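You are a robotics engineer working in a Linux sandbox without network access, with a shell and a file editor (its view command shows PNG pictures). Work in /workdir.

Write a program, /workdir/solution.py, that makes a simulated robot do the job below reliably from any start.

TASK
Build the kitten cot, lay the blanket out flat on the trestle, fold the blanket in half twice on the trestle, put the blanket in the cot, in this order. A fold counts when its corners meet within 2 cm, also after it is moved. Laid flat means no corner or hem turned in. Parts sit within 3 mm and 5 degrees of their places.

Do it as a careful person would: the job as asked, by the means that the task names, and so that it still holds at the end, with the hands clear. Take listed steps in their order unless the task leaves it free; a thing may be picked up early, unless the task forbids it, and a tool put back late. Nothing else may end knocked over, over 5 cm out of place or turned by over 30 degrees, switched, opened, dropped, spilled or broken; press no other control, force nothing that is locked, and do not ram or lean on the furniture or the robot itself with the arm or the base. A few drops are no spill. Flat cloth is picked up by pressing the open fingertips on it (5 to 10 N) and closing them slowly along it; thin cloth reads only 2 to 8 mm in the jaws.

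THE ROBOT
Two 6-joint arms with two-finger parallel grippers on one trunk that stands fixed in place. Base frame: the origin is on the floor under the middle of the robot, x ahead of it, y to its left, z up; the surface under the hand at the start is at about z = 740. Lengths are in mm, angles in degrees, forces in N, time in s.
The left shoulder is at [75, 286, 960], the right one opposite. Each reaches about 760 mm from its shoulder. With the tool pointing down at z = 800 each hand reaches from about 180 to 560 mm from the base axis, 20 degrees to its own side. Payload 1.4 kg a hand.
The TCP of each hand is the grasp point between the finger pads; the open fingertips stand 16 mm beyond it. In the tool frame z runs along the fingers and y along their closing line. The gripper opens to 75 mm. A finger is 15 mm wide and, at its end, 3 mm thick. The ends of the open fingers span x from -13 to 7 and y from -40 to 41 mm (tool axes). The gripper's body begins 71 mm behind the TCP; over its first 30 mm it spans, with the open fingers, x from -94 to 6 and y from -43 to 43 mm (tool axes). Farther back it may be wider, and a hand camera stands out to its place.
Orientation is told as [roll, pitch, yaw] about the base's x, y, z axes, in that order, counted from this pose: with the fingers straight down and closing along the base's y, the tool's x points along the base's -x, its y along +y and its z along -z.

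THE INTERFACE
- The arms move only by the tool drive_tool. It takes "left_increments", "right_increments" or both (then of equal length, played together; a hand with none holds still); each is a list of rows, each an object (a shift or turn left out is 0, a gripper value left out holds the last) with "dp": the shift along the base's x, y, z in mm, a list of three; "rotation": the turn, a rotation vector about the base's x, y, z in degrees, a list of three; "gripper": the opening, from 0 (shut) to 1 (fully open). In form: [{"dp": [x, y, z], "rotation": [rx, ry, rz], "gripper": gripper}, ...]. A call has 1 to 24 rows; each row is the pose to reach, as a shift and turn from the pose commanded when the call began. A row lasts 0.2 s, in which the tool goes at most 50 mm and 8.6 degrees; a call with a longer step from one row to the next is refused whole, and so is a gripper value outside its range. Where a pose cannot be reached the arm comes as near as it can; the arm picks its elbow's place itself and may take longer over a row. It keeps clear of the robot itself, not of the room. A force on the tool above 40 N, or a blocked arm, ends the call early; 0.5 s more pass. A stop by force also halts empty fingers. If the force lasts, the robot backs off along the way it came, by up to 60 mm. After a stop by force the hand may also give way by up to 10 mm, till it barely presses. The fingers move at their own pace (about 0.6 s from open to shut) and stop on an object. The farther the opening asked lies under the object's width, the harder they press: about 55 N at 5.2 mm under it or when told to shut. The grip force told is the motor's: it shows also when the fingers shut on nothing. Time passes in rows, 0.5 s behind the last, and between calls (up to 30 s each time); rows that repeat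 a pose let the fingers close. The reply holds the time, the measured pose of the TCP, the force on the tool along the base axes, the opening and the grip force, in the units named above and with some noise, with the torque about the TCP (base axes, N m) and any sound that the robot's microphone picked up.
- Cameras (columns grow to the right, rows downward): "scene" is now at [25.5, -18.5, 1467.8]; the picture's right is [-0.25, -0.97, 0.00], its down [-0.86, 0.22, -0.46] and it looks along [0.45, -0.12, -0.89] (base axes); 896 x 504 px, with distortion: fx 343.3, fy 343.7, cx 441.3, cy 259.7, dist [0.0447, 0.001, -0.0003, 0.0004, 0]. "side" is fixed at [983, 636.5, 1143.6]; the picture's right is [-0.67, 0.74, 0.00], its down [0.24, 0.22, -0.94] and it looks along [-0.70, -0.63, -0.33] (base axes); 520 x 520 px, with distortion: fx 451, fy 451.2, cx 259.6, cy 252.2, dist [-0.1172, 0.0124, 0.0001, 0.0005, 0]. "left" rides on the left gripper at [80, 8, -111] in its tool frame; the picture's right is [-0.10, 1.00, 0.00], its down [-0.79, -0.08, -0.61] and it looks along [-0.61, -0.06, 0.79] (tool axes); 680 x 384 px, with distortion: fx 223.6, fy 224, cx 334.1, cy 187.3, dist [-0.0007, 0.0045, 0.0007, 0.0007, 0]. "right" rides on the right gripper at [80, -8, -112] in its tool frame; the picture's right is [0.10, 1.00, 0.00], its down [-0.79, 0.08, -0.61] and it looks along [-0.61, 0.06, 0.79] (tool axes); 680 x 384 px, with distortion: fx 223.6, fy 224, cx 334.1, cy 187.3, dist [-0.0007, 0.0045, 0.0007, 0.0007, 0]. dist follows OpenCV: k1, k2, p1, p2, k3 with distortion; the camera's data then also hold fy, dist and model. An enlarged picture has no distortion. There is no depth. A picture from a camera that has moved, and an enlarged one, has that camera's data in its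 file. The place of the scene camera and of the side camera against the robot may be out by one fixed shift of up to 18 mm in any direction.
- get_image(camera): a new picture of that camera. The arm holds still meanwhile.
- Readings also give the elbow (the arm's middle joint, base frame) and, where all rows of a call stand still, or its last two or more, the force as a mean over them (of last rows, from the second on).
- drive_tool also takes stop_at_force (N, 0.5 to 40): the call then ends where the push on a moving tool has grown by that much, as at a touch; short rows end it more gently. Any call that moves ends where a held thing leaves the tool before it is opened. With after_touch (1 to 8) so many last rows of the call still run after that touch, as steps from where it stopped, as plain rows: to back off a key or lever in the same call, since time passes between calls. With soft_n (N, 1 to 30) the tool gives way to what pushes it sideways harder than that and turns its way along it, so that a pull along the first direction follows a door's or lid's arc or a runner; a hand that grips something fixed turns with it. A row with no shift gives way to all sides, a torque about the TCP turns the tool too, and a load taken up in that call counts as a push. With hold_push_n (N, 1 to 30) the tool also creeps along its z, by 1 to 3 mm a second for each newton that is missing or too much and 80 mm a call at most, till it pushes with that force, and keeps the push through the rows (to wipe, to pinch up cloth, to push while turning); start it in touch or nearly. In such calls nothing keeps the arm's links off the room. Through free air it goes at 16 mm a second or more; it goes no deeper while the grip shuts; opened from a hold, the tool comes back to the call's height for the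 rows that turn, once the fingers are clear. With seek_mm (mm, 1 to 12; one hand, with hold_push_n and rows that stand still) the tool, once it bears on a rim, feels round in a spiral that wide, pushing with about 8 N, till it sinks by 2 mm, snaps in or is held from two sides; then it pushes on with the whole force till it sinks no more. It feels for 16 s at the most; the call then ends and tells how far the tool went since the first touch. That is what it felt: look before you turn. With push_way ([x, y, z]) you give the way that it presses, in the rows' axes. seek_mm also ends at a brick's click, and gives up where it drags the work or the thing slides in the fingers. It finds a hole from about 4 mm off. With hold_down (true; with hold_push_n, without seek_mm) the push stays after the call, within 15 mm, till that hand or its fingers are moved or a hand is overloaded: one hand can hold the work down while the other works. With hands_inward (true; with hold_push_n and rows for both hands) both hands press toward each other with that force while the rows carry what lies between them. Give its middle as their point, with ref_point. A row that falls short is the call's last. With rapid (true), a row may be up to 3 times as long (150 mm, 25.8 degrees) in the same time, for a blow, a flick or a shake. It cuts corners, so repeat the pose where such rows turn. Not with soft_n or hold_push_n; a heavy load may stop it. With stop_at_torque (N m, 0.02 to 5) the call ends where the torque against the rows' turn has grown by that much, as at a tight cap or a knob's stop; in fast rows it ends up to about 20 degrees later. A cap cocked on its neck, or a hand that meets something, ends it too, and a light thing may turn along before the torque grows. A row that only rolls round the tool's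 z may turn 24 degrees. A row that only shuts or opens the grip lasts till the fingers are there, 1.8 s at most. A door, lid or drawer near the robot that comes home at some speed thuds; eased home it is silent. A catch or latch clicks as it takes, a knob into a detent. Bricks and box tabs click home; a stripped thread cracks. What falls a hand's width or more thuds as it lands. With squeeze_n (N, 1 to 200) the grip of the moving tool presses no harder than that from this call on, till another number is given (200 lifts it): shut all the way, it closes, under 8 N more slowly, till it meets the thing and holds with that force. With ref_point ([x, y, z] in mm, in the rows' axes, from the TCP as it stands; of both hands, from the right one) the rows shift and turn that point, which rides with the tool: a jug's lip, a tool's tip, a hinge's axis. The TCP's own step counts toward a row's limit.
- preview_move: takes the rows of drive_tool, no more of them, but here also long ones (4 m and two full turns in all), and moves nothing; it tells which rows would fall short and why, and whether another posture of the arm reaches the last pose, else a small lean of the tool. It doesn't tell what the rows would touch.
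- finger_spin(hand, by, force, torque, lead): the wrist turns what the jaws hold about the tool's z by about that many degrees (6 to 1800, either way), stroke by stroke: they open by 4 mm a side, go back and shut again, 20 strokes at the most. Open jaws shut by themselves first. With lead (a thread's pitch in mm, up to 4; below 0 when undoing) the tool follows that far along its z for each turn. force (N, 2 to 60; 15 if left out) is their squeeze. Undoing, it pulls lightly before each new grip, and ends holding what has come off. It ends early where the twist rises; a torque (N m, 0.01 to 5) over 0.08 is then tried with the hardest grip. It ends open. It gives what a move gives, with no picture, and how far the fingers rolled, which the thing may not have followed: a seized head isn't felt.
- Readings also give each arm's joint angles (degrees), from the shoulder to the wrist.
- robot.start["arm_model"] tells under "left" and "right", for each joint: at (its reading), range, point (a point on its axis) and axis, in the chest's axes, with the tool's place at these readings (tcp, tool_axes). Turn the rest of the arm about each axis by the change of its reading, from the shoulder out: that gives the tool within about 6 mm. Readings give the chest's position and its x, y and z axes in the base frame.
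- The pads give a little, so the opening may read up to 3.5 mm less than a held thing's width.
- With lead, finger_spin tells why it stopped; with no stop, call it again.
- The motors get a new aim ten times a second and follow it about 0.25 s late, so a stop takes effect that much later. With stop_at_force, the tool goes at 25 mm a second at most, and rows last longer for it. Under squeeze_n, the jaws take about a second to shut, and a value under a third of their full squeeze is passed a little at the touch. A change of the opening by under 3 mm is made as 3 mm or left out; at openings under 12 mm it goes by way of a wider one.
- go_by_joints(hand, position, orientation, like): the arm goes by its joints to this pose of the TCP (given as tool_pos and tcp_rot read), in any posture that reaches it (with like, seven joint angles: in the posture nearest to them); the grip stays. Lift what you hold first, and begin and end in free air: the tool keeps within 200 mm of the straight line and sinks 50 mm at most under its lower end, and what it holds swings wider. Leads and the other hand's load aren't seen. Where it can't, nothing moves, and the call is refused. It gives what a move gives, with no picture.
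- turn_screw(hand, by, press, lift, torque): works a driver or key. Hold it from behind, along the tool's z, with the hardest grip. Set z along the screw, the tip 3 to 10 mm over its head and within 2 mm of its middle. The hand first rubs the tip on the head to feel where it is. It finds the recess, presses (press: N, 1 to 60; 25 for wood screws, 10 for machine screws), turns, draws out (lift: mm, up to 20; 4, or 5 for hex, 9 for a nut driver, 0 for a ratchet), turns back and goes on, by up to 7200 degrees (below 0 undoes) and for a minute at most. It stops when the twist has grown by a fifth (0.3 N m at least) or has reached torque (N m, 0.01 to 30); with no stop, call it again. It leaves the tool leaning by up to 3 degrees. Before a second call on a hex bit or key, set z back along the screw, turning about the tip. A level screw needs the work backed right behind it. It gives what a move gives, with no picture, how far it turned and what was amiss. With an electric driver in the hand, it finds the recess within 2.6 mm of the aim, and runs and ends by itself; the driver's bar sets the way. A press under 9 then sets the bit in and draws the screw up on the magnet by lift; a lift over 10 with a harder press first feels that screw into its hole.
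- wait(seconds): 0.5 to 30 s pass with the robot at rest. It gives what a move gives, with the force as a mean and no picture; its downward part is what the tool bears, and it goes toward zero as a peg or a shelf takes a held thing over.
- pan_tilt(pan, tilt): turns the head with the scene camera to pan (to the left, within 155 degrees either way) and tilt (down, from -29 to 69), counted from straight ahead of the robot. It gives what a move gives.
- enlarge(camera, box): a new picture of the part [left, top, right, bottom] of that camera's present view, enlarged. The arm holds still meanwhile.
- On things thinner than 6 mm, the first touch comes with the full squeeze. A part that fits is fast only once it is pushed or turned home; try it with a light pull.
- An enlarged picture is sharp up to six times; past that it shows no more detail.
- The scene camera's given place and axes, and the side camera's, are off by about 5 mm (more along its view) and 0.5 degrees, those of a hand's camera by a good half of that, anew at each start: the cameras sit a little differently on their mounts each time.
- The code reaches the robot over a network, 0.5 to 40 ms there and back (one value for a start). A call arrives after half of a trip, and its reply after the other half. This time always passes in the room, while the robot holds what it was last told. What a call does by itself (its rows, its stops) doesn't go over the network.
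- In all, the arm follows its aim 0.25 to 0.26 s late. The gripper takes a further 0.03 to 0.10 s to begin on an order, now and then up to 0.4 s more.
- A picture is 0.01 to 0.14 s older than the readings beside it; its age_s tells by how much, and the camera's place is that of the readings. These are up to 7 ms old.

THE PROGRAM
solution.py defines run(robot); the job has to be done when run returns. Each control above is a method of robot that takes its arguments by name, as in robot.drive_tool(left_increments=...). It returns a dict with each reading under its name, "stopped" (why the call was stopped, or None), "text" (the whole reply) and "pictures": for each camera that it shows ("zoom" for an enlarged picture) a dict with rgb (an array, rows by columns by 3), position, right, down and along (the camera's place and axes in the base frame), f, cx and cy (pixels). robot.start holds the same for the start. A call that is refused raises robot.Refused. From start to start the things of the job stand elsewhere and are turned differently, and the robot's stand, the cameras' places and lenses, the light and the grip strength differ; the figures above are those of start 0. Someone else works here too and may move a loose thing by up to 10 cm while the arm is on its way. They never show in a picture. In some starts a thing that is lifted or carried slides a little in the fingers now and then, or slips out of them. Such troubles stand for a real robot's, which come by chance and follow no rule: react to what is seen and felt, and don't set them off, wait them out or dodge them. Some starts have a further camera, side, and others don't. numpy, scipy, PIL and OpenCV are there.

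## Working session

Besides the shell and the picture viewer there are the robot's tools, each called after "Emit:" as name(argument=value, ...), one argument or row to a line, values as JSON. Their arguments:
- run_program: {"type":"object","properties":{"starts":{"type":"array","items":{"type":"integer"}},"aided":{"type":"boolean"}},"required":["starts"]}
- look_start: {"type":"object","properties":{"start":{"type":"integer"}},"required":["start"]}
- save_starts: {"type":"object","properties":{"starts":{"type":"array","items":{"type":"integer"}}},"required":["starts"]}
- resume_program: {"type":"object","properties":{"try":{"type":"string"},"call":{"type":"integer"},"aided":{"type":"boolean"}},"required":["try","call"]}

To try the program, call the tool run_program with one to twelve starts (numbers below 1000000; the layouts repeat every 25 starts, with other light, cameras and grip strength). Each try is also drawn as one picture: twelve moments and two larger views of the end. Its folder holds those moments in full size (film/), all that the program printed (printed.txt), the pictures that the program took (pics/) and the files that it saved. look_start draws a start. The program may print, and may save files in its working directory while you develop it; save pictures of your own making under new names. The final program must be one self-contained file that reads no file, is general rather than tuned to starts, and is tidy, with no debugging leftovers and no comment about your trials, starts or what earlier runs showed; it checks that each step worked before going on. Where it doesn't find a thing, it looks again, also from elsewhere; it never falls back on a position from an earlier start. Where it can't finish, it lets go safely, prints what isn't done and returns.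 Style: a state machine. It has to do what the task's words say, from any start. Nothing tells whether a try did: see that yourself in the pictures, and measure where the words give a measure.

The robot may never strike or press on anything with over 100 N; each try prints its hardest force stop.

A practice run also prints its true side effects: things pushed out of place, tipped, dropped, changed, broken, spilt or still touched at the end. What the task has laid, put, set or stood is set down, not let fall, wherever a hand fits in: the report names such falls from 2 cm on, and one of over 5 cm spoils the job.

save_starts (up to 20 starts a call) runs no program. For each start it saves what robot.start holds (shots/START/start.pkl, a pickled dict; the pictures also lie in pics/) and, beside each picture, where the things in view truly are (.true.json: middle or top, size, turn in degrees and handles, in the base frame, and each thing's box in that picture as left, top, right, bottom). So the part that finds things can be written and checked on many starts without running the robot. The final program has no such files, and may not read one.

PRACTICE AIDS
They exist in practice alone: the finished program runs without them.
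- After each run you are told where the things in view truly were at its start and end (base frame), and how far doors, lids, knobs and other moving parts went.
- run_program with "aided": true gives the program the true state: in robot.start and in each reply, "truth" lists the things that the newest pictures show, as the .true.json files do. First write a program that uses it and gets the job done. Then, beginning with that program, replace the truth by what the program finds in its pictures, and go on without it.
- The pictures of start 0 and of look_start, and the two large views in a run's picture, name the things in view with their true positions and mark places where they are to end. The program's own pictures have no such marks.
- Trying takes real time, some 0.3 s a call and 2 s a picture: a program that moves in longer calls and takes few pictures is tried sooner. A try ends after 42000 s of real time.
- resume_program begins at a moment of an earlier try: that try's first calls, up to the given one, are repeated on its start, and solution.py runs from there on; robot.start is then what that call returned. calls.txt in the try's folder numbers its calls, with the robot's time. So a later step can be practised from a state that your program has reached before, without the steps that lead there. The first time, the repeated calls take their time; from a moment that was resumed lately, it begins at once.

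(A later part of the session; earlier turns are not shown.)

```bash
cd /workdir && wc -l src/*.py dev/*.py && cat src/a_base.py src/b_shapes.py
```

```text
  201 src/a_base.py
  206 src/b_shapes.py
   80 src/c_room.py
  223 src/d_rig.py
  384 src/e_survey.py
   88 src/f_reach.py
  327 src/g_build.py
  174 src/h_cloth.py
   36 dev/layouts.py
  129 dev/lib.py
   12 dev/mos.py
   22 dev/off_build.py
   12 dev/sheet.py
 1894 total
"""Builds the kitten cot, spreads the blanket, folds it twice and lays it in the cot."""
import itertools

import cv2
import numpy as np
from scipy import ndimage, optimize
from scipy.spatial.transform import Rotation

HANDS = ("left", "right")
SIDE = {"left": 1.0, "right": -1.0}
OTHER = {"left": "right", "right": "left"}
EX, EY, EZ = np.eye(3)
TABLE_Z = 740.0


# ---------------------------------------------------------------- geometry

def unit(v):
    v = np.asarray(v, float)
    return v / np.maximum(np.linalg.norm(v, axis=-1, keepdims=True), 1e-12)


def norm(v):
    return np.linalg.norm(v, axis=-1)


def turn(axis, degrees=1.0):
    return Rotation.from_rotvec(np.radians(degrees) * np.asarray(axis, float)).as_matrix()


def turn_vector(rotation):
    return np.degrees(Rotation.from_matrix(rotation).as_rotvec())


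def frame(rotation=np.eye(3), origin=(0, 0, 0)):
    pose = np.zeros(np.broadcast_shapes(np.shape(rotation)[:-2], np.shape(origin)[:-1]) + (4, 4))
    pose[..., :3, :3], pose[..., :3, 3], pose[..., 3, 3] = rotation, origin, 1.0
    return pose


def shift(x, y=None, z=None):
    return frame(origin=x if y is None else (x, y, z))


def inverse(pose):
    return frame(pose[:3, :3].T, -pose[:3, :3].T @ pose[:3, 3])


def apply(pose, points):
    """Carries points by one pose, or by each pose of a stack."""
    origin = pose[:3, 3] if pose.ndim == 2 else pose[..., None, :3, 3]
    return np.asarray(points, float) @ np.swapaxes(pose[..., :3, :3], -1, -2) + origin


def blend(a, b, share):
    rotation = turn(turn_vector(b[:3, :3] @ a[:3, :3].T), share) @ a[:3, :3]
    return frame(rotation, a[:3, 3] + share * (b[:3, 3] - a[:3, 3]))


def apart(a, b):
    """Distance (mm) and angle (degrees) between two poses."""
    return norm(a[:3, 3] - b[:3, 3]), norm(turn_vector(a[:3, :3] @ b[:3, :3].T))


def heading(v):
    return np.degrees(np.arctan2(v[1], v[0]))


def toward(degrees):
    return np.array([np.cos(np.radians(degrees)), np.sin(np.radians(degrees)), 0.0])


def wrap(degrees):
    return (degrees + 180.0) % 360.0 - 180.0


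def at_height(point, z):
    return np.array([point[0], point[1], z], float)


# ---------------------------------------------------------------- arm kinematics

DOWN = np.diag([-1.0, 1.0, -1.0])
ARM_BASE = {hand: np.array([60.0, 300.0 * SIDE[hand], 960.0]) for hand in HANDS}
SHOULDER, UPPER_ARM, FOREARM, WRIST = 20.0, 264.0, np.hypot(245.0, 60.0), 74.0
FOREARM_KINK = np.degrees(np.arctan2(60.0, 245.0))
WRIST_TO_TCP, TIP = np.array([44.0, 0.0, 166.3]), np.array([0.0, 0.0, 15.5])
JOINT_RANGE = {
    "left": np.array([[-173, 148], [-88, 118], [2, 175], [-88, 88], [-88, 88], [-118, 118.0]]),
    "right": np.array([[-148, 173], [-88, 118], [2, 175], [-88, 88], [-88, 88], [-118, 118.0]]),
}
MOTOR_RANGE = {hand: limits + [(1, -1), (1, -1), (18, -1), (1, -1), (1, -1), (1, -1)]
               for hand, limits in JOINT_RANGE.items()}
MOST_BIAS = np.array([3.0, 4.0, 4.0, 9.0, 9.0, 12.0])


def about(axis, angles):
    """Rotations about one of the three axes, for an array of angles in radians."""
    i, j = (axis + 1) % 3, (axis + 2) % 3
    matrices = np.zeros(np.shape(angles) + (3, 3))
    matrices[..., axis, axis] = 1.0
    matrices[..., i, i] = matrices[..., j, j] = np.cos(angles)
    matrices[..., j, i], matrices[..., i, j] = np.sin(angles), -np.sin(angles)
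    return matrices


def arm_points(hand, joints):
    """Shoulder, elbow and the two wrist joints, and the tool's pose, for one posture or many."""
    swing, shoulder, elbow, wrist, bend, roll = np.moveaxis(np.radians(joints), -1, 0)
    plane = about(2, swing)
    points = [ARM_BASE[hand] + SHOULDER * plane[..., 0]]
    for length, angle in ((UPPER_ARM, shoulder), (FOREARM, shoulder + elbow - np.radians(FOREARM_KINK)),
                          (WRIST, shoulder + elbow + wrist)):
        points.append(points[-1] + length * (plane @ about(1, angle))[..., 2])
    rotation = plane @ about(1, shoulder + elbow + wrist - np.pi) @ about(0, bend) @ about(2, roll) @ DOWN
    return np.stack(points, -2), frame(rotation, points[-1] + rotation @ WRIST_TO_TCP)


def tool_pose(hand, joints):
    return arm_points(hand, joints)[1]


def tip(poses):
    return poses[..., :3, 3] + poses[..., :3, :3] @ TIP


def solve_arm(hand, poses):
    """Joint angles for one tool pose or many, and the slack (degrees) to the nearest limit."""
    rotation = poses[..., :3, :3]
    x, y, z = np.moveaxis(poses[..., :3, 3] - rotation @ WRIST_TO_TCP - ARM_BASE[hand], -1, 0)
    swing = np.arctan2(y, x)
    c, s = np.cos(swing)[..., None], np.sin(swing)[..., None]
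    m = rotation @ DOWN
    ahead, across = c * m[..., 0, :] + s * m[..., 1, :], c * m[..., 1, :] - s * m[..., 0, :]
    pitch = np.arctan2(ahead[..., 2], m[..., 2, 2])
    bend = -np.arcsin(np.clip(across[..., 2], -1, 1))
    roll = np.arctan2(across[..., 0], across[..., 1])
    out, up = np.hypot(x, y) - SHOULDER + WRIST * np.sin(pitch), z + WRIST * np.cos(pitch)
    span = np.hypot(out, up)
    knee = np.arccos(np.clip((span ** 2 - UPPER_ARM ** 2 - FOREARM ** 2) / (2 * UPPER_ARM * FOREARM), -1, 1))
    shoulder = np.arctan2(out, up) - np.arctan2(FOREARM * np.sin(knee), UPPER_ARM + FOREARM * np.cos(knee))
    elbow = knee + np.radians(FOREARM_KINK)
    joints = np.degrees(np.stack([swing, shoulder, elbow, pitch + np.pi - shoulder - elbow, bend, roll], -1))
    limits = JOINT_RANGE[hand]
    slack = np.minimum(joints - limits[:, 0], limits[:, 1] - joints).min(-1)
    return joints, np.minimum(slack, (UPPER_ARM + FOREARM - span) / 2.0)


# ---------------------------------------------------------------- pictures

class Picture:
    """A picture with its camera: maps between pixels and the base frame."""

    def __init__(self, data, gains=(1.0, 1.0, 1.0), correction=np.eye(4)):
        self.rgb = np.asarray(data["rgb"], np.float32) * np.float32(gains)
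        axes = Rotation.from_matrix(np.array([data["right"], data["down"], data["along"]]).T)
        self.pose = correction @ frame(axes.as_matrix(), data["position"])
        self.focal = np.array([data["f"], data.get("fy", data["f"])], float)
        self.middle = np.array([data["cx"], data["cy"]], float)
        self.lens = np.array(data.get("dist", np.zeros(5)), float)
        self.size = np.array(self.rgb.shape[1::-1])
        self.hidden = np.zeros(self.rgb.shape[:2], bool)

    @property
    def eye(self):
        return self.pose[:3, 3]

    def _distort(self, p):
        k1, k2, p1, p2, k3 = self.lens
        x, y = p[..., 0], p[..., 1]
        r2 = x * x + y * y
        gain = 1 + r2 * (k1 + r2 * (k2 + r2 * k3))
        return np.stack([x * gain + 2 * p1 * x * y + p2 * (r2 + 2 * x * x),
                         y * gain + 2 * p2 * x * y + p1 * (r2 + 2 * y * y)], -1)

    def pixels(self, points):
        local = (np.asarray(points, float) - self.eye) @ self.pose[:3, :3]
        flat = local[..., :2] / np.maximum(local[..., 2], 0.2 * norm(local[..., :2]) + 1e-6)[..., None]
        return (self._distort(flat) if self.lens.any() else flat) * self.focal + self.middle

    def rays(self, pixels):
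        seen = flat = (np.asarray(pixels, float) - self.middle) / self.focal
        for _ in range(8 if self.lens.any() else 0):
            flat = flat + 0.9 * (seen - self._distort(flat))
        return unit(np.concatenate([flat, np.ones(flat.shape[:-1] + (1,))], -1) @ self.pose[:3, :3].T)

    def on_level(self, pixels, z):
        rays = self.rays(pixels)
        return self.eye + rays * ((z - self.eye[2]) / np.minimum(rays[..., 2], -1e-3))[..., None]

    def shows(self, pixels, margin=0):
        return np.all((pixels >= margin) & (pixels <= self.size - 1 - margin), -1)


def sample(image, pixels):
    """Values of an image at fractional pixels of any shape; zero outside."""
    flat = np.asarray(pixels, np.float32).reshape(-1, 2)
    count = len(flat)
    flat = np.concatenate([flat, np.zeros((1024 - count % 1024, 2), np.float32)]).reshape(-1, 1024, 2)
    values = cv2.remap(image, flat, None, cv2.INTER_LINEAR)
    return values.reshape((-1,) + image.shape[2:])[:count].reshape(np.shape(pixels)[:-1] + image.shape[2:])


# ---------------------------------------------------------------- rigid shapes and their outlines

def block(xs, ys, zs):
    return np.array(list(itertools.product(xs, ys, zs)), float)


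def plate(outline, thickness=9.0):
    return np.array([(x, y, z) for x, z in outline for y in (-thickness / 2, thickness / 2)], float)


def mirrored(outline):
    return list(outline) + [(-x, z) for x, z in outline]


COT_FLOOR, POST_TOP, SLOT_Y, BOARD_HALF = 28.0, 85.0, 172.0, 134.0
COT = [block((-136, 136), (-188, 188), (20, COT_FLOOR))] + [
    part * (sx, sy, 1) for sx in (-1, 1) for sy in (-1, 1) for part in (
        block((136, 147), (0, 157), (12, 59)), block((135.5, 149), (156.5, 188), (0, POST_TOP)),
        block((125.5, 136), (156.5, 166), (COT_FLOOR, POST_TOP)),
        block((125.5, 136), (178, 188), (COT_FLOOR, POST_TOP)))]
COT_BOXES = [block((-136, 136), (-188, 188), (0, COT_FLOOR))] + [
    part * (sx, 1, 1) for sx in (-1, 1) for part in (
        block((136, 147), (-157, 157), (0, 59)), block((125.5, 149), (156.5, 188), (0, POST_TOP)),
        block((125.5, 149), (-188, -156.5), (0, POST_TOP)))]
BOARDS = {
    "headboard": [plate(mirrored([(133, 0), (134, 5), (134, 61), (84.5, 111), (41, 114), (0, 115.5)]))]
    + [plate([(84.5 * s, 111), (75 * s, 149), (41 * s, 114), (60 * s, 100)]) for s in (-1, 1)],
    "footboard": [plate(mirrored([(133, 0), (134, 5), (134, 61), (67, 67.5), (0, 70)]))],
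}
PAW = np.array([0.0, 0.0, 72.0])
SEATS = {"headboard": shift(0, SLOT_Y, COT_FLOOR), "footboard": shift(0, -SLOT_Y, COT_FLOOR)}
RACK = block((-80, 80), (-47, 47), (0, 26))
RACK_SLOT = {"headboard": shift(0, 25, 6), "footboard": shift(0, -25, 6)}
LEAFLET = [np.array([(x, y, z) for x in (-210, 210) for y, z in ((0, 0), (3, 0), (133, 265), (136, 265))], float)]


def gripper_shape(hand, gap):
    """The finger ends and the hand camera, and the parts of the hand that may hide them."""
    inner, side = gap / 2 + 0.3, SIDE[hand]
    levels = ((15.4, -5.6, 2.1), (-12.6, -29.4, 7.5), (-28.6, -43.1, 14.5))
    parts = [np.array([(x, s * y, z) for z, back, thickness in pair for x in (back, 5.9)
                       for y in (inner, inner + thickness)])
             for s in (-1, 1) for pair in zip(levels, levels[1:])]
    along, right = unit([-0.61, -0.061 * side, 0.79]), unit([-0.1 * side, 0.995, 0])
    parts.append(block(*[(-10.1, 10.1)] * 3) @ [right, np.cross(along, right), along] + (86.5, 8.2 * side, -121.6))
    rest = [block((-96, 6), (s * inner, s * (inner + 18)), (-55, -27)) for s in (-1, 1)]
    rest += [block((-98, 8), (-inner - 24, inner + 24), (-78, -50)), block((-92, -10), (-33, 33), (-230, -70)),
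             block((-20, 72), (5 * side - 7, 5 * side + 7), (-128, -112))]
    return parts, rest


def tints(rgb, blur=0.8):
    """Log ratios of red and of blue to green, which shade hardly changes."""
    logs = np.log(cv2.GaussianBlur(rgb.astype(np.float32), (0, 0), blur) + 6.0)
    return logs[..., 0] - logs[..., 1], logs[..., 2] - logs[..., 1]


def wooden(picture):
    red, blue = tints(picture.rgb)
    return np.clip(np.minimum(red, -0.1 - blue + np.maximum(0.3 - red, 0)) / 0.5, -0.5, 0.5)


def colourless(picture):
    red, blue = tints(picture.rgb)
    return -np.clip(np.hypot(red - 0.01, 0.5 * (blue + 0.05)) / 0.24, 0.0, 1.0)


def dark_grey(picture):
    plain, light = colourless(picture), cv2.GaussianBlur(picture.rgb[..., 1], (0, 0), 0.8)
    level = np.percentile(light[plain >= np.percentile(plain, 85)], 50)
    return np.minimum(plain, -np.clip((light / level - 1.4) / 0.8, 0.0, 1.0))


def hull_of(picture, points):
    pixels = np.clip(picture.pixels(points), -1e4, 1e4)
    order = cv2.convexHull(pixels.astype(np.float32), returnPoints=False).ravel()
    return order, pixels[order]


def within(hull, pixels, margin=0.0):
    edges = np.roll(hull, -1, 0) - hull
    normals = unit(np.stack([edges[:, 1], -edges[:, 0]], 1))
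    return (pixels @ normals.T - (hull * normals).sum(1)).max(1) <= margin


def outline(picture, parts, pose, covers=(), spacing=4.0):
    """Points on the visible silhouette of convex parts: in the shape, in the picture, and normals."""
    hulls = [hull_of(picture, apply(pose, part)) for part in parts]
    points, normals = [np.zeros((0, 3))], [np.zeros((0, 2))]
    for part, (order, hull) in zip(parts, hulls):
        for a, b, edge in zip(part[order], part[np.roll(order, -1)], np.roll(hull, -1, 0) - hull):
            count = min(int(norm(edge) / spacing), 300)
            points.append(a + np.outer((np.arange(count) + 0.5) / max(count, 1), b - a))
            normals.append(np.tile(unit([edge[1], -edge[0]]), (count, 1)))
    points, normals = np.concatenate(points), np.concatenate(normals)
    pixels = picture.pixels(apply(pose, points))
    keep = picture.shows(pixels, 3) & (sample(picture.hidden.view(np.uint8), pixels) == 0)
    for _, hull in hulls:
        keep &= ~within(hull, pixels + 2.0 * normals)
    for cover in covers:
        keep &= ~within(hull_of(picture, cover)[1], pixels, 3.0)
    return points[keep], pixels[keep], normals[keep]


def contrast(image, pixels, normals, width=1.5):
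    return sample(image, pixels - width * normals) - sample(image, pixels + width * normals)


def best_offset(image, pixels, normals, reach):
    """The shift of an outline in the picture that gives it the most contrast."""
    step = max(1.0, reach / 14.0)
    grid = np.mgrid[-reach:reach + 1:step, -reach:reach + 1:step].reshape(2, -1).T
    some = slice(None, None, max(1, len(pixels) // 200))
    scores = contrast(cv2.GaussianBlur(image, (0, 0), 0.6 * step), pixels[some] + grid[:, None],
                      normals[some], 1.0 + step).mean(1)
    return grid[np.argmax(scores * (1 - 0.1 * (norm(grid) / reach) ** 2))]


def nearest_edges(image, pixels, normals, reach):
    """Distance along each normal to the best edge, and its strength."""
    steps = np.arange(-np.ceil(reach) - 1, np.ceil(reach) + 2)
    response = contrast(image, pixels[:, None] + steps[:, None] * normals[:, None], normals[:, None])
    best = 1 + np.argmax((response * (1 - 0.4 * (steps / steps[-1]) ** 2))[:, 1:-1], 1)
    before, peak, after = (response[np.arange(len(best)), best + i] for i in (-1, 0, 1))
    fraction = np.clip(0.5 * (after - before) / np.maximum(2 * peak - before - after, 1e-3), -1, 1)
    return steps[best] + fraction, peak


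def fit_shape(pictures, parts, pose, feature, reach, loose=(5.0, 10.0), covers=()):
    """Refines a shape's pose on its silhouette.

    reach (mm) is how far the guess may be off in the picture, loose its spread in degrees and mm (own axes).
    Gives the pose and the share of the outline that lies on an edge.
    """
    images = [feature(picture) for picture in pictures]
    centre = np.concatenate(parts).mean(0)
    spread = np.concatenate([np.broadcast_to(s, 3) for s in loose])

    def moved(change):
        return pose @ frame(turn(change[:3]), centre + change[3:]) @ shift(-centre)

    change, support = np.zeros(6), 0.0
    for stage, share in enumerate((0.5, 0.35, 0.2, 0.1, 0.05, 0.0)):
        matches = []
        for picture, image in zip(pictures, images):
            points, pixels, normals = outline(picture, parts, moved(change), covers)
            if len(points) < 10:
                continue
            span = reach * picture.focal[0] / norm(apply(pose, centre) - picture.eye)
            if stage == 0:
                pixels = pixels + best_offset(image, pixels, normals, span)
            offsets, strength = nearest_edges(image, pixels, normals, 2.0 + share * span)
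            weights = np.clip((strength - 0.1) / 0.3, 0, 1) * picture.shows(pixels, 3)
            matches.append((picture, points, pixels + offsets[:, None] * normals, normals, weights))
        if not matches:
            return pose, 0.0

        def misses(trial):
            placed = moved(trial)
            return np.concatenate([((picture.pixels(apply(placed, points)) - goals) * normals).sum(1)
                                   for picture, points, goals, normals, _ in matches])

        weights = np.concatenate([match[-1] for match in matches])
        for softness in (8.0, 4.0, 2.0, 1.0, 1.0) if stage else (100.0, 16.0, 8.0, 4.0, 2.0):
            miss = misses(change)
            slopes = np.stack([(misses(change + 0.01 * step) - miss) / 0.01 for step in np.eye(6)], 1)
            weighted = slopes.T * (0.2 * weights / (1 + (miss / softness) ** 2))
            change -= np.linalg.solve(weighted @ slopes + np.diag(spread ** -2.0),
                                      weighted @ miss + change / spread ** 2)
        support = np.mean((weights > 0.3) & (np.abs(misses(change)) < 1.5))
    return moved(change), support


def fill(picture, solids, scale=1.0):
    """The pixels that convex solids take up."""
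    mask = np.zeros((picture.size[::-1] * scale).astype(int), np.uint8)
    for solid in solids:
        cv2.fillConvexPoly(mask, (hull_of(picture, solid)[1] * scale * 8).astype(np.int32), 1, shift=3)
    return mask.view(bool)


def search_shape(picture, parts, evidence, places, yaws):
    """The standing pose in which a shape covers the most evidence, and the mean evidence there."""
    rng = np.random.default_rng(0)
    sizes = np.array([np.prod(np.sort(np.ptp(part, axis=0))[1:]) for part in parts])
    inner = np.array([rng.dirichlet(np.full(len(parts[i]), 0.15)) @ parts[i]
                      for i in rng.choice(len(parts), 50, p=sizes / sizes.sum())])
    soft = cv2.GaussianBlur(evidence, (0, 0), 1.5)
    scores = np.array([sample(soft, picture.pixels(places[:, None] + inner @ turn(EZ, yaw).T)).mean(1)
                       for yaw in yaws])

    def placed(guess):
        return frame(turn(EZ, guess[2] / 2), at_height(guess, TABLE_Z))

    def covered(guess):
        return evidence[fill(picture, [apply(placed(guess), part) for part in parts])]

    rows, columns = np.unravel_index(np.argsort(-scores, axis=None)[:300], scores.shape)
    guesses = sorted((np.r_[places[j, :2], 2 * yaws[i]] for i, j in zip(rows, columns)),
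                     key=lambda guess: -covered(guess).sum())
    best = min((optimize.minimize(lambda guess: -covered(guess).sum(), guess, method="Nelder-Mead", options={
        "initial_simplex": guess + np.r_[np.zeros((1, 3)), 15 * np.eye(3)], "xatol": 0.5, "fatol": 5, "maxfev": 150})
        for guess in guesses[:12:3]), key=lambda result: result.fun).x
    return placed(best), covered(best).sum() / max(len(covered(best)), 1)
```

```bash
cd /workdir && cat src/c_room.py src/d_rig.py
```

```text
# ---------------------------------------------------------------- clearances

class Boxes:
    """A set of obstacles, each given as a pose and the points that it spans there."""

    def __init__(self, items):
        self.items = list(items)

    def __add__(self, other):
        return Boxes(self.items + other.items)

    def distance(self, points):
        nearest = np.full(np.shape(points)[:-1], 1e3)
        for pose, corners in self.items:
            low, high = corners.min(0), corners.max(0)
            beyond = np.abs(apply(inverse(pose), points) - (low + high) / 2) - (high - low) / 2
            nearest = np.minimum(nearest, norm(np.maximum(beyond, 0)) + np.minimum(beyond.max(-1), 0))
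        return nearest

    def solids(self):
        return [apply(pose, corners) for pose, corners in self.items]


BEAM = block((-100, 160), (-402, 402), (840, 900))
BODY = Boxes((np.eye(4), part) for part in (block((-100, 170), (-412, 412), (830, 910)),
                                            block((-90, 0), (-45, 45), (0, 1600)),
                                            block((-90, 80), (-80, 100), (1430, 1600))))
TABLE_TOP = Boxes([(np.eye(4), block((-2000, 2000), (-2000, 2000), (0, TABLE_Z)))])
FINGER_BALLS = np.array([(0, 2, 11, 5), (-5, 3, -2, 8), (-5, 6, -24, 11), (-28, 5, -20, 9),
                         (-8, 11, -48, 14), (-45, 11, -46, 14), (-82, 11, -52, 14)], float)
HAND_BALLS = np.array([(-15, 25, -78, 22), (-15, -25, -78, 22), (-73, 25, -80, 25), (-73, -25, -80, 25),
                       (-44, 0, -115, 34), (-50, 0, -166, 44), (86, 0, -120, 22), (40, 0, -120, 12)], float)
LINK_BALLS = np.array([(0, 0.25, 0, 36), (0, 0.45, 0, 36), (0, 0.65, 0, 38), (0, 0.83, 0, 43), (1, 0, 0, 48),
                       (1, 0.14, 30, 48), (1, 0.28, 48, 52), (1, 0.47, 35, 40), (1, 0.65, 22, 33),
                       (1, 0.82, 11, 33), (2, 0, 0, 45), (2, 0.85, 45, 34)])


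def hand_balls(gap):
    return np.concatenate([HAND_BALLS] + [(FINGER_BALLS + (0, gap / 2, 0, 0)) * (1, s, 1, 1) for s in (-1, 1)])


def arm_balls(hand, joints, gap=75.0, load=(), fingers=True):
    """Centres and radii of balls that cover the arm, its hand and a load (balls in the tool's frame)."""
    points, pose = arm_points(hand, joints)
    local = np.r_[hand_balls(gap) if fingers else HAND_BALLS, np.reshape(load, (-1, 4))]
    link, share = LINK_BALLS[:, 0].astype(int), LINK_BALLS[:, 1:2]
    spans = np.diff(points, axis=-2)[..., link, :]
    crooks = np.cross(unit(spans), about(2, np.radians(joints[..., :1]))[..., 1])
    centres = points[..., link, :] + share * spans + LINK_BALLS[:, 2:3] * crooks
    return np.concatenate([centres, apply(pose, local[:, :3])], -2), np.r_[LINK_BALLS[:, 3], local[:, 3]]


def clearance(balls, boxes):
    return (boxes.distance(balls[0]) - balls[1]).min(-1)


def between(first, second):
    """The least distance between two sets of balls."""
    distances = norm(first[0][..., :, None, :] - second[0][..., None, :, :])
    return (distances - first[1][:, None] - second[1]).min((-1, -2))


def sight(eye, points, balls):
    """For each point, by how much the line of sight to it passes the balls."""
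    rays, centres = unit(points - eye), balls[0] - eye
    along = np.minimum(rays @ np.swapaxes(centres, -1, -2), norm(points - eye)[..., None])
    return (norm(centres[..., None, :, :] - along[..., None] * rays[..., None, :]) - balls[1]).min(-1)


def shade(picture, balls, grow=0.0):
    """The pixels that balls hide."""
    mask = np.zeros(picture.size[::-1], np.uint8)
    for centre, radius in zip(*balls):
        ray = unit(centre - picture.eye)
        across = unit(np.cross(ray, picture.pose[:3, 0] + 0.01))
        rim = Rotation.from_rotvec(np.outer(np.arange(12) * np.pi / 6, ray)).apply(across * (radius + grow))
        cv2.fillConvexPoly(mask, hull_of(picture, centre + rim)[1].astype(np.int32), 1)
    return mask.view(bool)


# ---------------------------------------------------------------- the robot

class Trouble(Exception):
    """A step did not work out."""


class Calibration:
    """How an arm's readings differ from where it is: a shift, and a zero and a gain for each joint."""

    SPREAD = np.r_[12, 12, 6, 0.5, 0.5, 0.5, 3, 3, 3, np.full(6, 0.008)]
    MIDDLE = np.array([0, 30, 90, 40, 0, 0])

    def __init__(self, hand, values=np.zeros(15)):
        self.hand, self.values = hand, values

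    def _error(self, joints):
        return self.values[3:9] + self.values[9:] * (joints - self.MIDDLE)

    def joints(self, told):
        joints = solve_arm(self.hand, shift(self.values[:3]) @ told)[0]
        return joints + self._error(joints)

    def told(self, joints):
        return shift(-self.values[:3]) @ tool_pose(self.hand, joints - self._error(joints))


class Rig:
    """Moves the arms to absolute poses and takes pictures, both corrected by what it has measured."""

    ROW_MM, ROW_DEGREES, ROWS = 46.0, 7.8, 24
    STIFFNESS = np.array([80.0, 80.0, 80.0, 10.0, 10.0, 10.0]) * 1000

    def __init__(self, robot):
        self.robot = robot
        self.reading = robot.start
        self.calibration = {hand: Calibration(hand) for hand in HANDS}
        self.bias = unbiased(HANDS)
        self.command = {hand: self.told(hand) for hand in HANDS}
        self.sent, self.goal, self.queue = dict(self.command), dict(self.command), []
        self.opening = {hand: self.gap(hand) for hand in HANDS}
        self.load = {hand: () for hand in HANDS}
        self.gains, self.correction = np.ones(3), np.eye(4)
        self.view = Picture(robot.start["pictures"]["scene"])

    def told(self, hand):
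        rotation = Rotation.from_euler("xyz", self.reading[hand + "_tcp_rot"], True).as_matrix()
        return frame(rotation @ DOWN, self.reading[hand + "_tool_pos"])

    def solve(self, hand, poses):
        joints, slack = solve_arm(hand, poses)
        return joints, np.minimum(slack, solve_arm(hand, self.calibration[hand].told(joints))[1])

    def joints(self, hand):
        return self.calibration[hand].joints(self.told(hand))

    def pose(self, hand):
        return tool_pose(hand, self.joints(hand))

    def gap(self, hand):
        return self.reading[hand + "_finger_gap"]

    def posture(self, hand):
        return solve_arm(hand, self.goal[hand])[0]

    def balls(self, hand):
        return arm_balls(hand, self.posture(hand), self.opening[hand], self.load[hand])

    def lean(self, hand, force):
        """The bias with which the soft joints push with a force at the fingertips."""
        tips = tip(tool_pose(hand, self.posture(hand) + np.r_[np.zeros((1, 6)), 0.1 * np.eye(6)]))
        return self.bias[hand] + np.degrees((tips[1:] - tips[0]) / np.radians(0.1) @ force / self.STIFFNESS)

    def play(self, paths, grips=None, pace=1.0, bias=None, rows=1, more=False, **options):
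        """Plays joint paths of equal length together, easing in and out.

        grips gives a hand's opening, or its openings spread over the move; bias the joint angles
        by which the command is to lie past the path's end. With more, the move goes out with the next one.
        """
        bias = {hand: (bias or {}).get(hand, self.bias[hand]) for hand in paths}
        motor, effort = {}, 1e-6
        for hand, path in paths.items():
            aims = solve_arm(hand, self.calibration[hand].told(path))[0]
            first = solve_arm(hand, self.command[hand])[0] - aims[0]
            motor[hand] = np.clip(aims + np.linspace(first, bias[hand], len(path)), *MOTOR_RANGE[hand].T)
            poses = tool_pose(hand, motor[hand])
            turns = Rotation.from_matrix(poses[1:, :3, :3] @ poses[:-1, :3, :3].swapaxes(1, 2)).magnitude()
            effort = np.maximum.reduce([effort + 0 * turns, np.degrees(turns) / self.ROW_DEGREES,
                                        norm(np.diff(poses[:, :3, 3], axis=0)) / self.ROW_MM / pace,
                                        np.abs(np.diff(motor[hand], axis=0)).max(1) / 12.0])
        spent = np.r_[0, np.cumsum(effort)]
        rows = max(rows, int(np.ceil(spent[-1] + min(2.0, 1.5 * np.sqrt(spent[-1])))))
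        speeds = np.minimum(np.minimum(np.arange(1, rows + 1), np.arange(rows, 0, -1)), 3)
        while spent[-1] * speeds.max() / speeds.sum() > 1:
            speeds = np.insert(speeds, len(speeds) // 2, speeds.max())
        marks = spent[-1] * np.cumsum(speeds) / speeds.sum()
        rows = [{} for _ in marks]
        for hand, path in paths.items():
            track = tool_pose(hand, np.stack([np.interp(marks, spent, q) for q in motor[hand].T], 1))
            grip = np.ravel((grips or {}).get(hand, self.opening[hand]))
            openings = np.interp(np.linspace(0, 1, len(marks) + 1)[1:], np.linspace(0, 1, len(grip)), grip)
            for row, pose, opening in zip(rows, track, openings):
                row[hand] = pose, opening
            self.command[hand], self.opening[hand] = rows[-1][hand]
            self.goal[hand], self.bias[hand] = tool_pose(hand, path[-1]), bias[hand]
        self.queue += rows
        while self.queue and not more:
            self._send(options)

    def _send(self, options):
        rows, self.queue = self.queue[:self.ROWS], self.queue[self.ROWS:]
        hands = [hand for hand in HANDS if any(hand in row for row in rows)]
        increments = {}
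        for hand in hands:
            start, step = self.sent[hand], {"dp": [0, 0, 0]}
            for row in rows:
                if hand in row:
                    pose, opening = row[hand]
                    step = {"dp": (pose[:3, 3] - start[:3, 3]).round(3).tolist(),
                            "rotation": turn_vector(pose[:3, :3] @ start[:3, :3].T).round(3).tolist(),
                            "gripper": float(np.clip(opening / 75.0, 0, 1))}
                    self.sent[hand] = pose
                increments.setdefault(hand + "_increments", []).append(step)
        self.reading = self.robot.drive_tool(**increments, **options)
        if self.reading["stopped"]:
            self.queue = []
            for hand in hands:
                self.sent[hand], self.goal[hand], self.bias[hand] = self.told(hand), self.pose(hand), np.zeros(6)
            self.command = dict(self.sent)
            raise Trouble("a move was stopped: %s" % self.reading["stopped"])

    def move(self, goals, grips=None, **options):
        """Moves hands in straight lines, each to a pose or through equally many poses."""
        self.play({hand: solve_arm(hand, dense([self.goal[hand], *np.reshape(goal, (-1, 4, 4))]))[0]
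                   for hand, goal in goals.items()}, grips, **options)

    def stay(self, hands, grips=None, **options):
        self.move({hand: self.goal[hand] for hand in hands}, grips, **options)

    def sag(self, hands, share=1.0):
        """The bias that takes out what leaves the hands off their goals."""
        return {hand: np.clip(self.bias[hand] + share * (self.posture(hand) - self.joints(hand)),
                              -MOST_BIAS, MOST_BIAS) for hand in hands}

    def settle(self, hands, tolerance=2.0, rounds=3):
        probes = np.array([(0, 0, 16), (60, 0, 0), (0, 60, 0)])
        for _ in range(rounds):
            off = [hand for hand in hands
                   if norm(apply(self.goal[hand], probes) - apply(self.pose(hand), probes)).max() > tolerance]
            if off:
                self.stay(off, bias=self.sag(off))

    def detours(self, hand, start, end):
        """Pairs of postures to pass on the way: the straight way first, then ever wider ones."""
        rng, thirds, ends = np.random.default_rng(0), np.linspace(start, end, 4)[1:3], tool_pose(hand, np.array([start, end]))
        yield thirds
        for attempt in range(1, 300):
            lift = np.array([0, -1, -0.3, 0, 0, 0]) * min(attempt, 4) * 6
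            stray = (rng.normal(size=6) + 0.5 * rng.normal(size=(2, 6))) * min(max(attempt - 4, 0) ** 0.7 * 2, 40)
            stops = np.clip(thirds + lift + stray, *(MOTOR_RANGE[hand] + (6, -6)).T)
            yield stops
            aside = shift(rng.normal((0, 0, 40), min(30 + 2 * attempt, 110), (2, 3)))
            joints, slack = self.solve(hand, aside @ ends @ shift(-50 * EZ))
            yield np.where(slack[:, None] > 5, joints, stops)

    def route(self, hand, end, boxes, opening, margin):
        """A clear joint path to a posture; None if there is none."""
        start, other = self.posture(hand), self.balls(OTHER[hand])

        def room(path):
            balls = arm_balls(hand, path, opening, self.load[hand])
            return np.minimum(clearance(balls, boxes), between(balls, other))

        shares = np.linspace(0, 1, 49)
        ends = np.minimum(room(np.array([start, end])) - 2, margin)
        needed = np.interp(shares, [0, 0.25, 0.75, 1], [ends[0], margin, margin, ends[1]])
        if between(arm_balls(hand, end, opening), other) < -15:
            return None
        for stops in self.detours(hand, start, end):
            path = np.stack([np.interp(shares, np.linspace(0, 1, 4), q) for q in np.r_[[start], stops, [end]].T], 1)
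            wrists = arm_points(hand, path)[0][:, 3] - ARM_BASE[hand]
            ahead = wrists[:, 0] * np.cos(np.radians(path[:, 0])) + wrists[:, 1] * np.sin(np.radians(path[:, 0]))
            if ahead.min() > min(80, ahead[0] - 1, ahead[-1] - 1) and (room(path) >= needed).all():
                return path
        return None if margin < 15 else self.route(hand, end, boxes, opening, margin / 2)

    def travel(self, goals, boxes, grips=None, **options):
        """Takes hands through free air to poses, together where their ways are clear of each other."""
        openings = {**self.opening, **(grips or {})}
        paths = {hand: self.route(hand, solve_arm(hand, pose)[0], boxes, openings[hand], 26) for hand, pose in goals.items()}
        paths = {hand: path for hand, path in paths.items() if path is not None}
        if not paths:
            raise Trouble("no clear way for the arm")
        if len(paths) == 2:
            gaps = between(*(arm_balls(hand, paths[hand], 75, self.load[hand]) for hand in HANDS))
            if gaps.min() < min(15, gaps[0] - 2, gaps[-1] - 2):
                paths.popitem()
        self.play(paths, grips, bias=unbiased(hand for hand in paths if not len(self.load[hand])), **options)
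        if len(paths) < len(goals):
            self.travel({hand: pose for hand, pose in goals.items() if hand not in paths}, boxes, grips, **options)

    def look(self):
        self.view = Picture(self.robot.get_image(camera="scene")["pictures"]["scene"], self.gains, self.correction)
        return self.view

    def close_up(self, points, margin=4):
        pixels = self.view.pixels(points)
        low = np.clip(pixels.min(0) - margin, 0, self.view.size - 20)
        high = np.clip(pixels.max(0) + margin, low + 20, self.view.size)
        reply = self.robot.enlarge(camera="scene", box=[int(v) for v in np.r_[low, high]])
        return Picture(reply["pictures"]["zoom"], self.gains, self.correction)


def unbiased(hands):
    return {hand: np.zeros(6) for hand in hands}


def dense(poses, steps=8):
    """Tool poses between the given ones, with the fingertips going in straight lines."""
    ends = np.asarray(poses) @ shift(TIP)
    between_them = [blend(a, b, (i + 1) / steps) for a, b in zip(ends, ends[1:]) for i in range(steps)]
    return np.array([ends[0]] + between_them) @ shift(-TIP)
```

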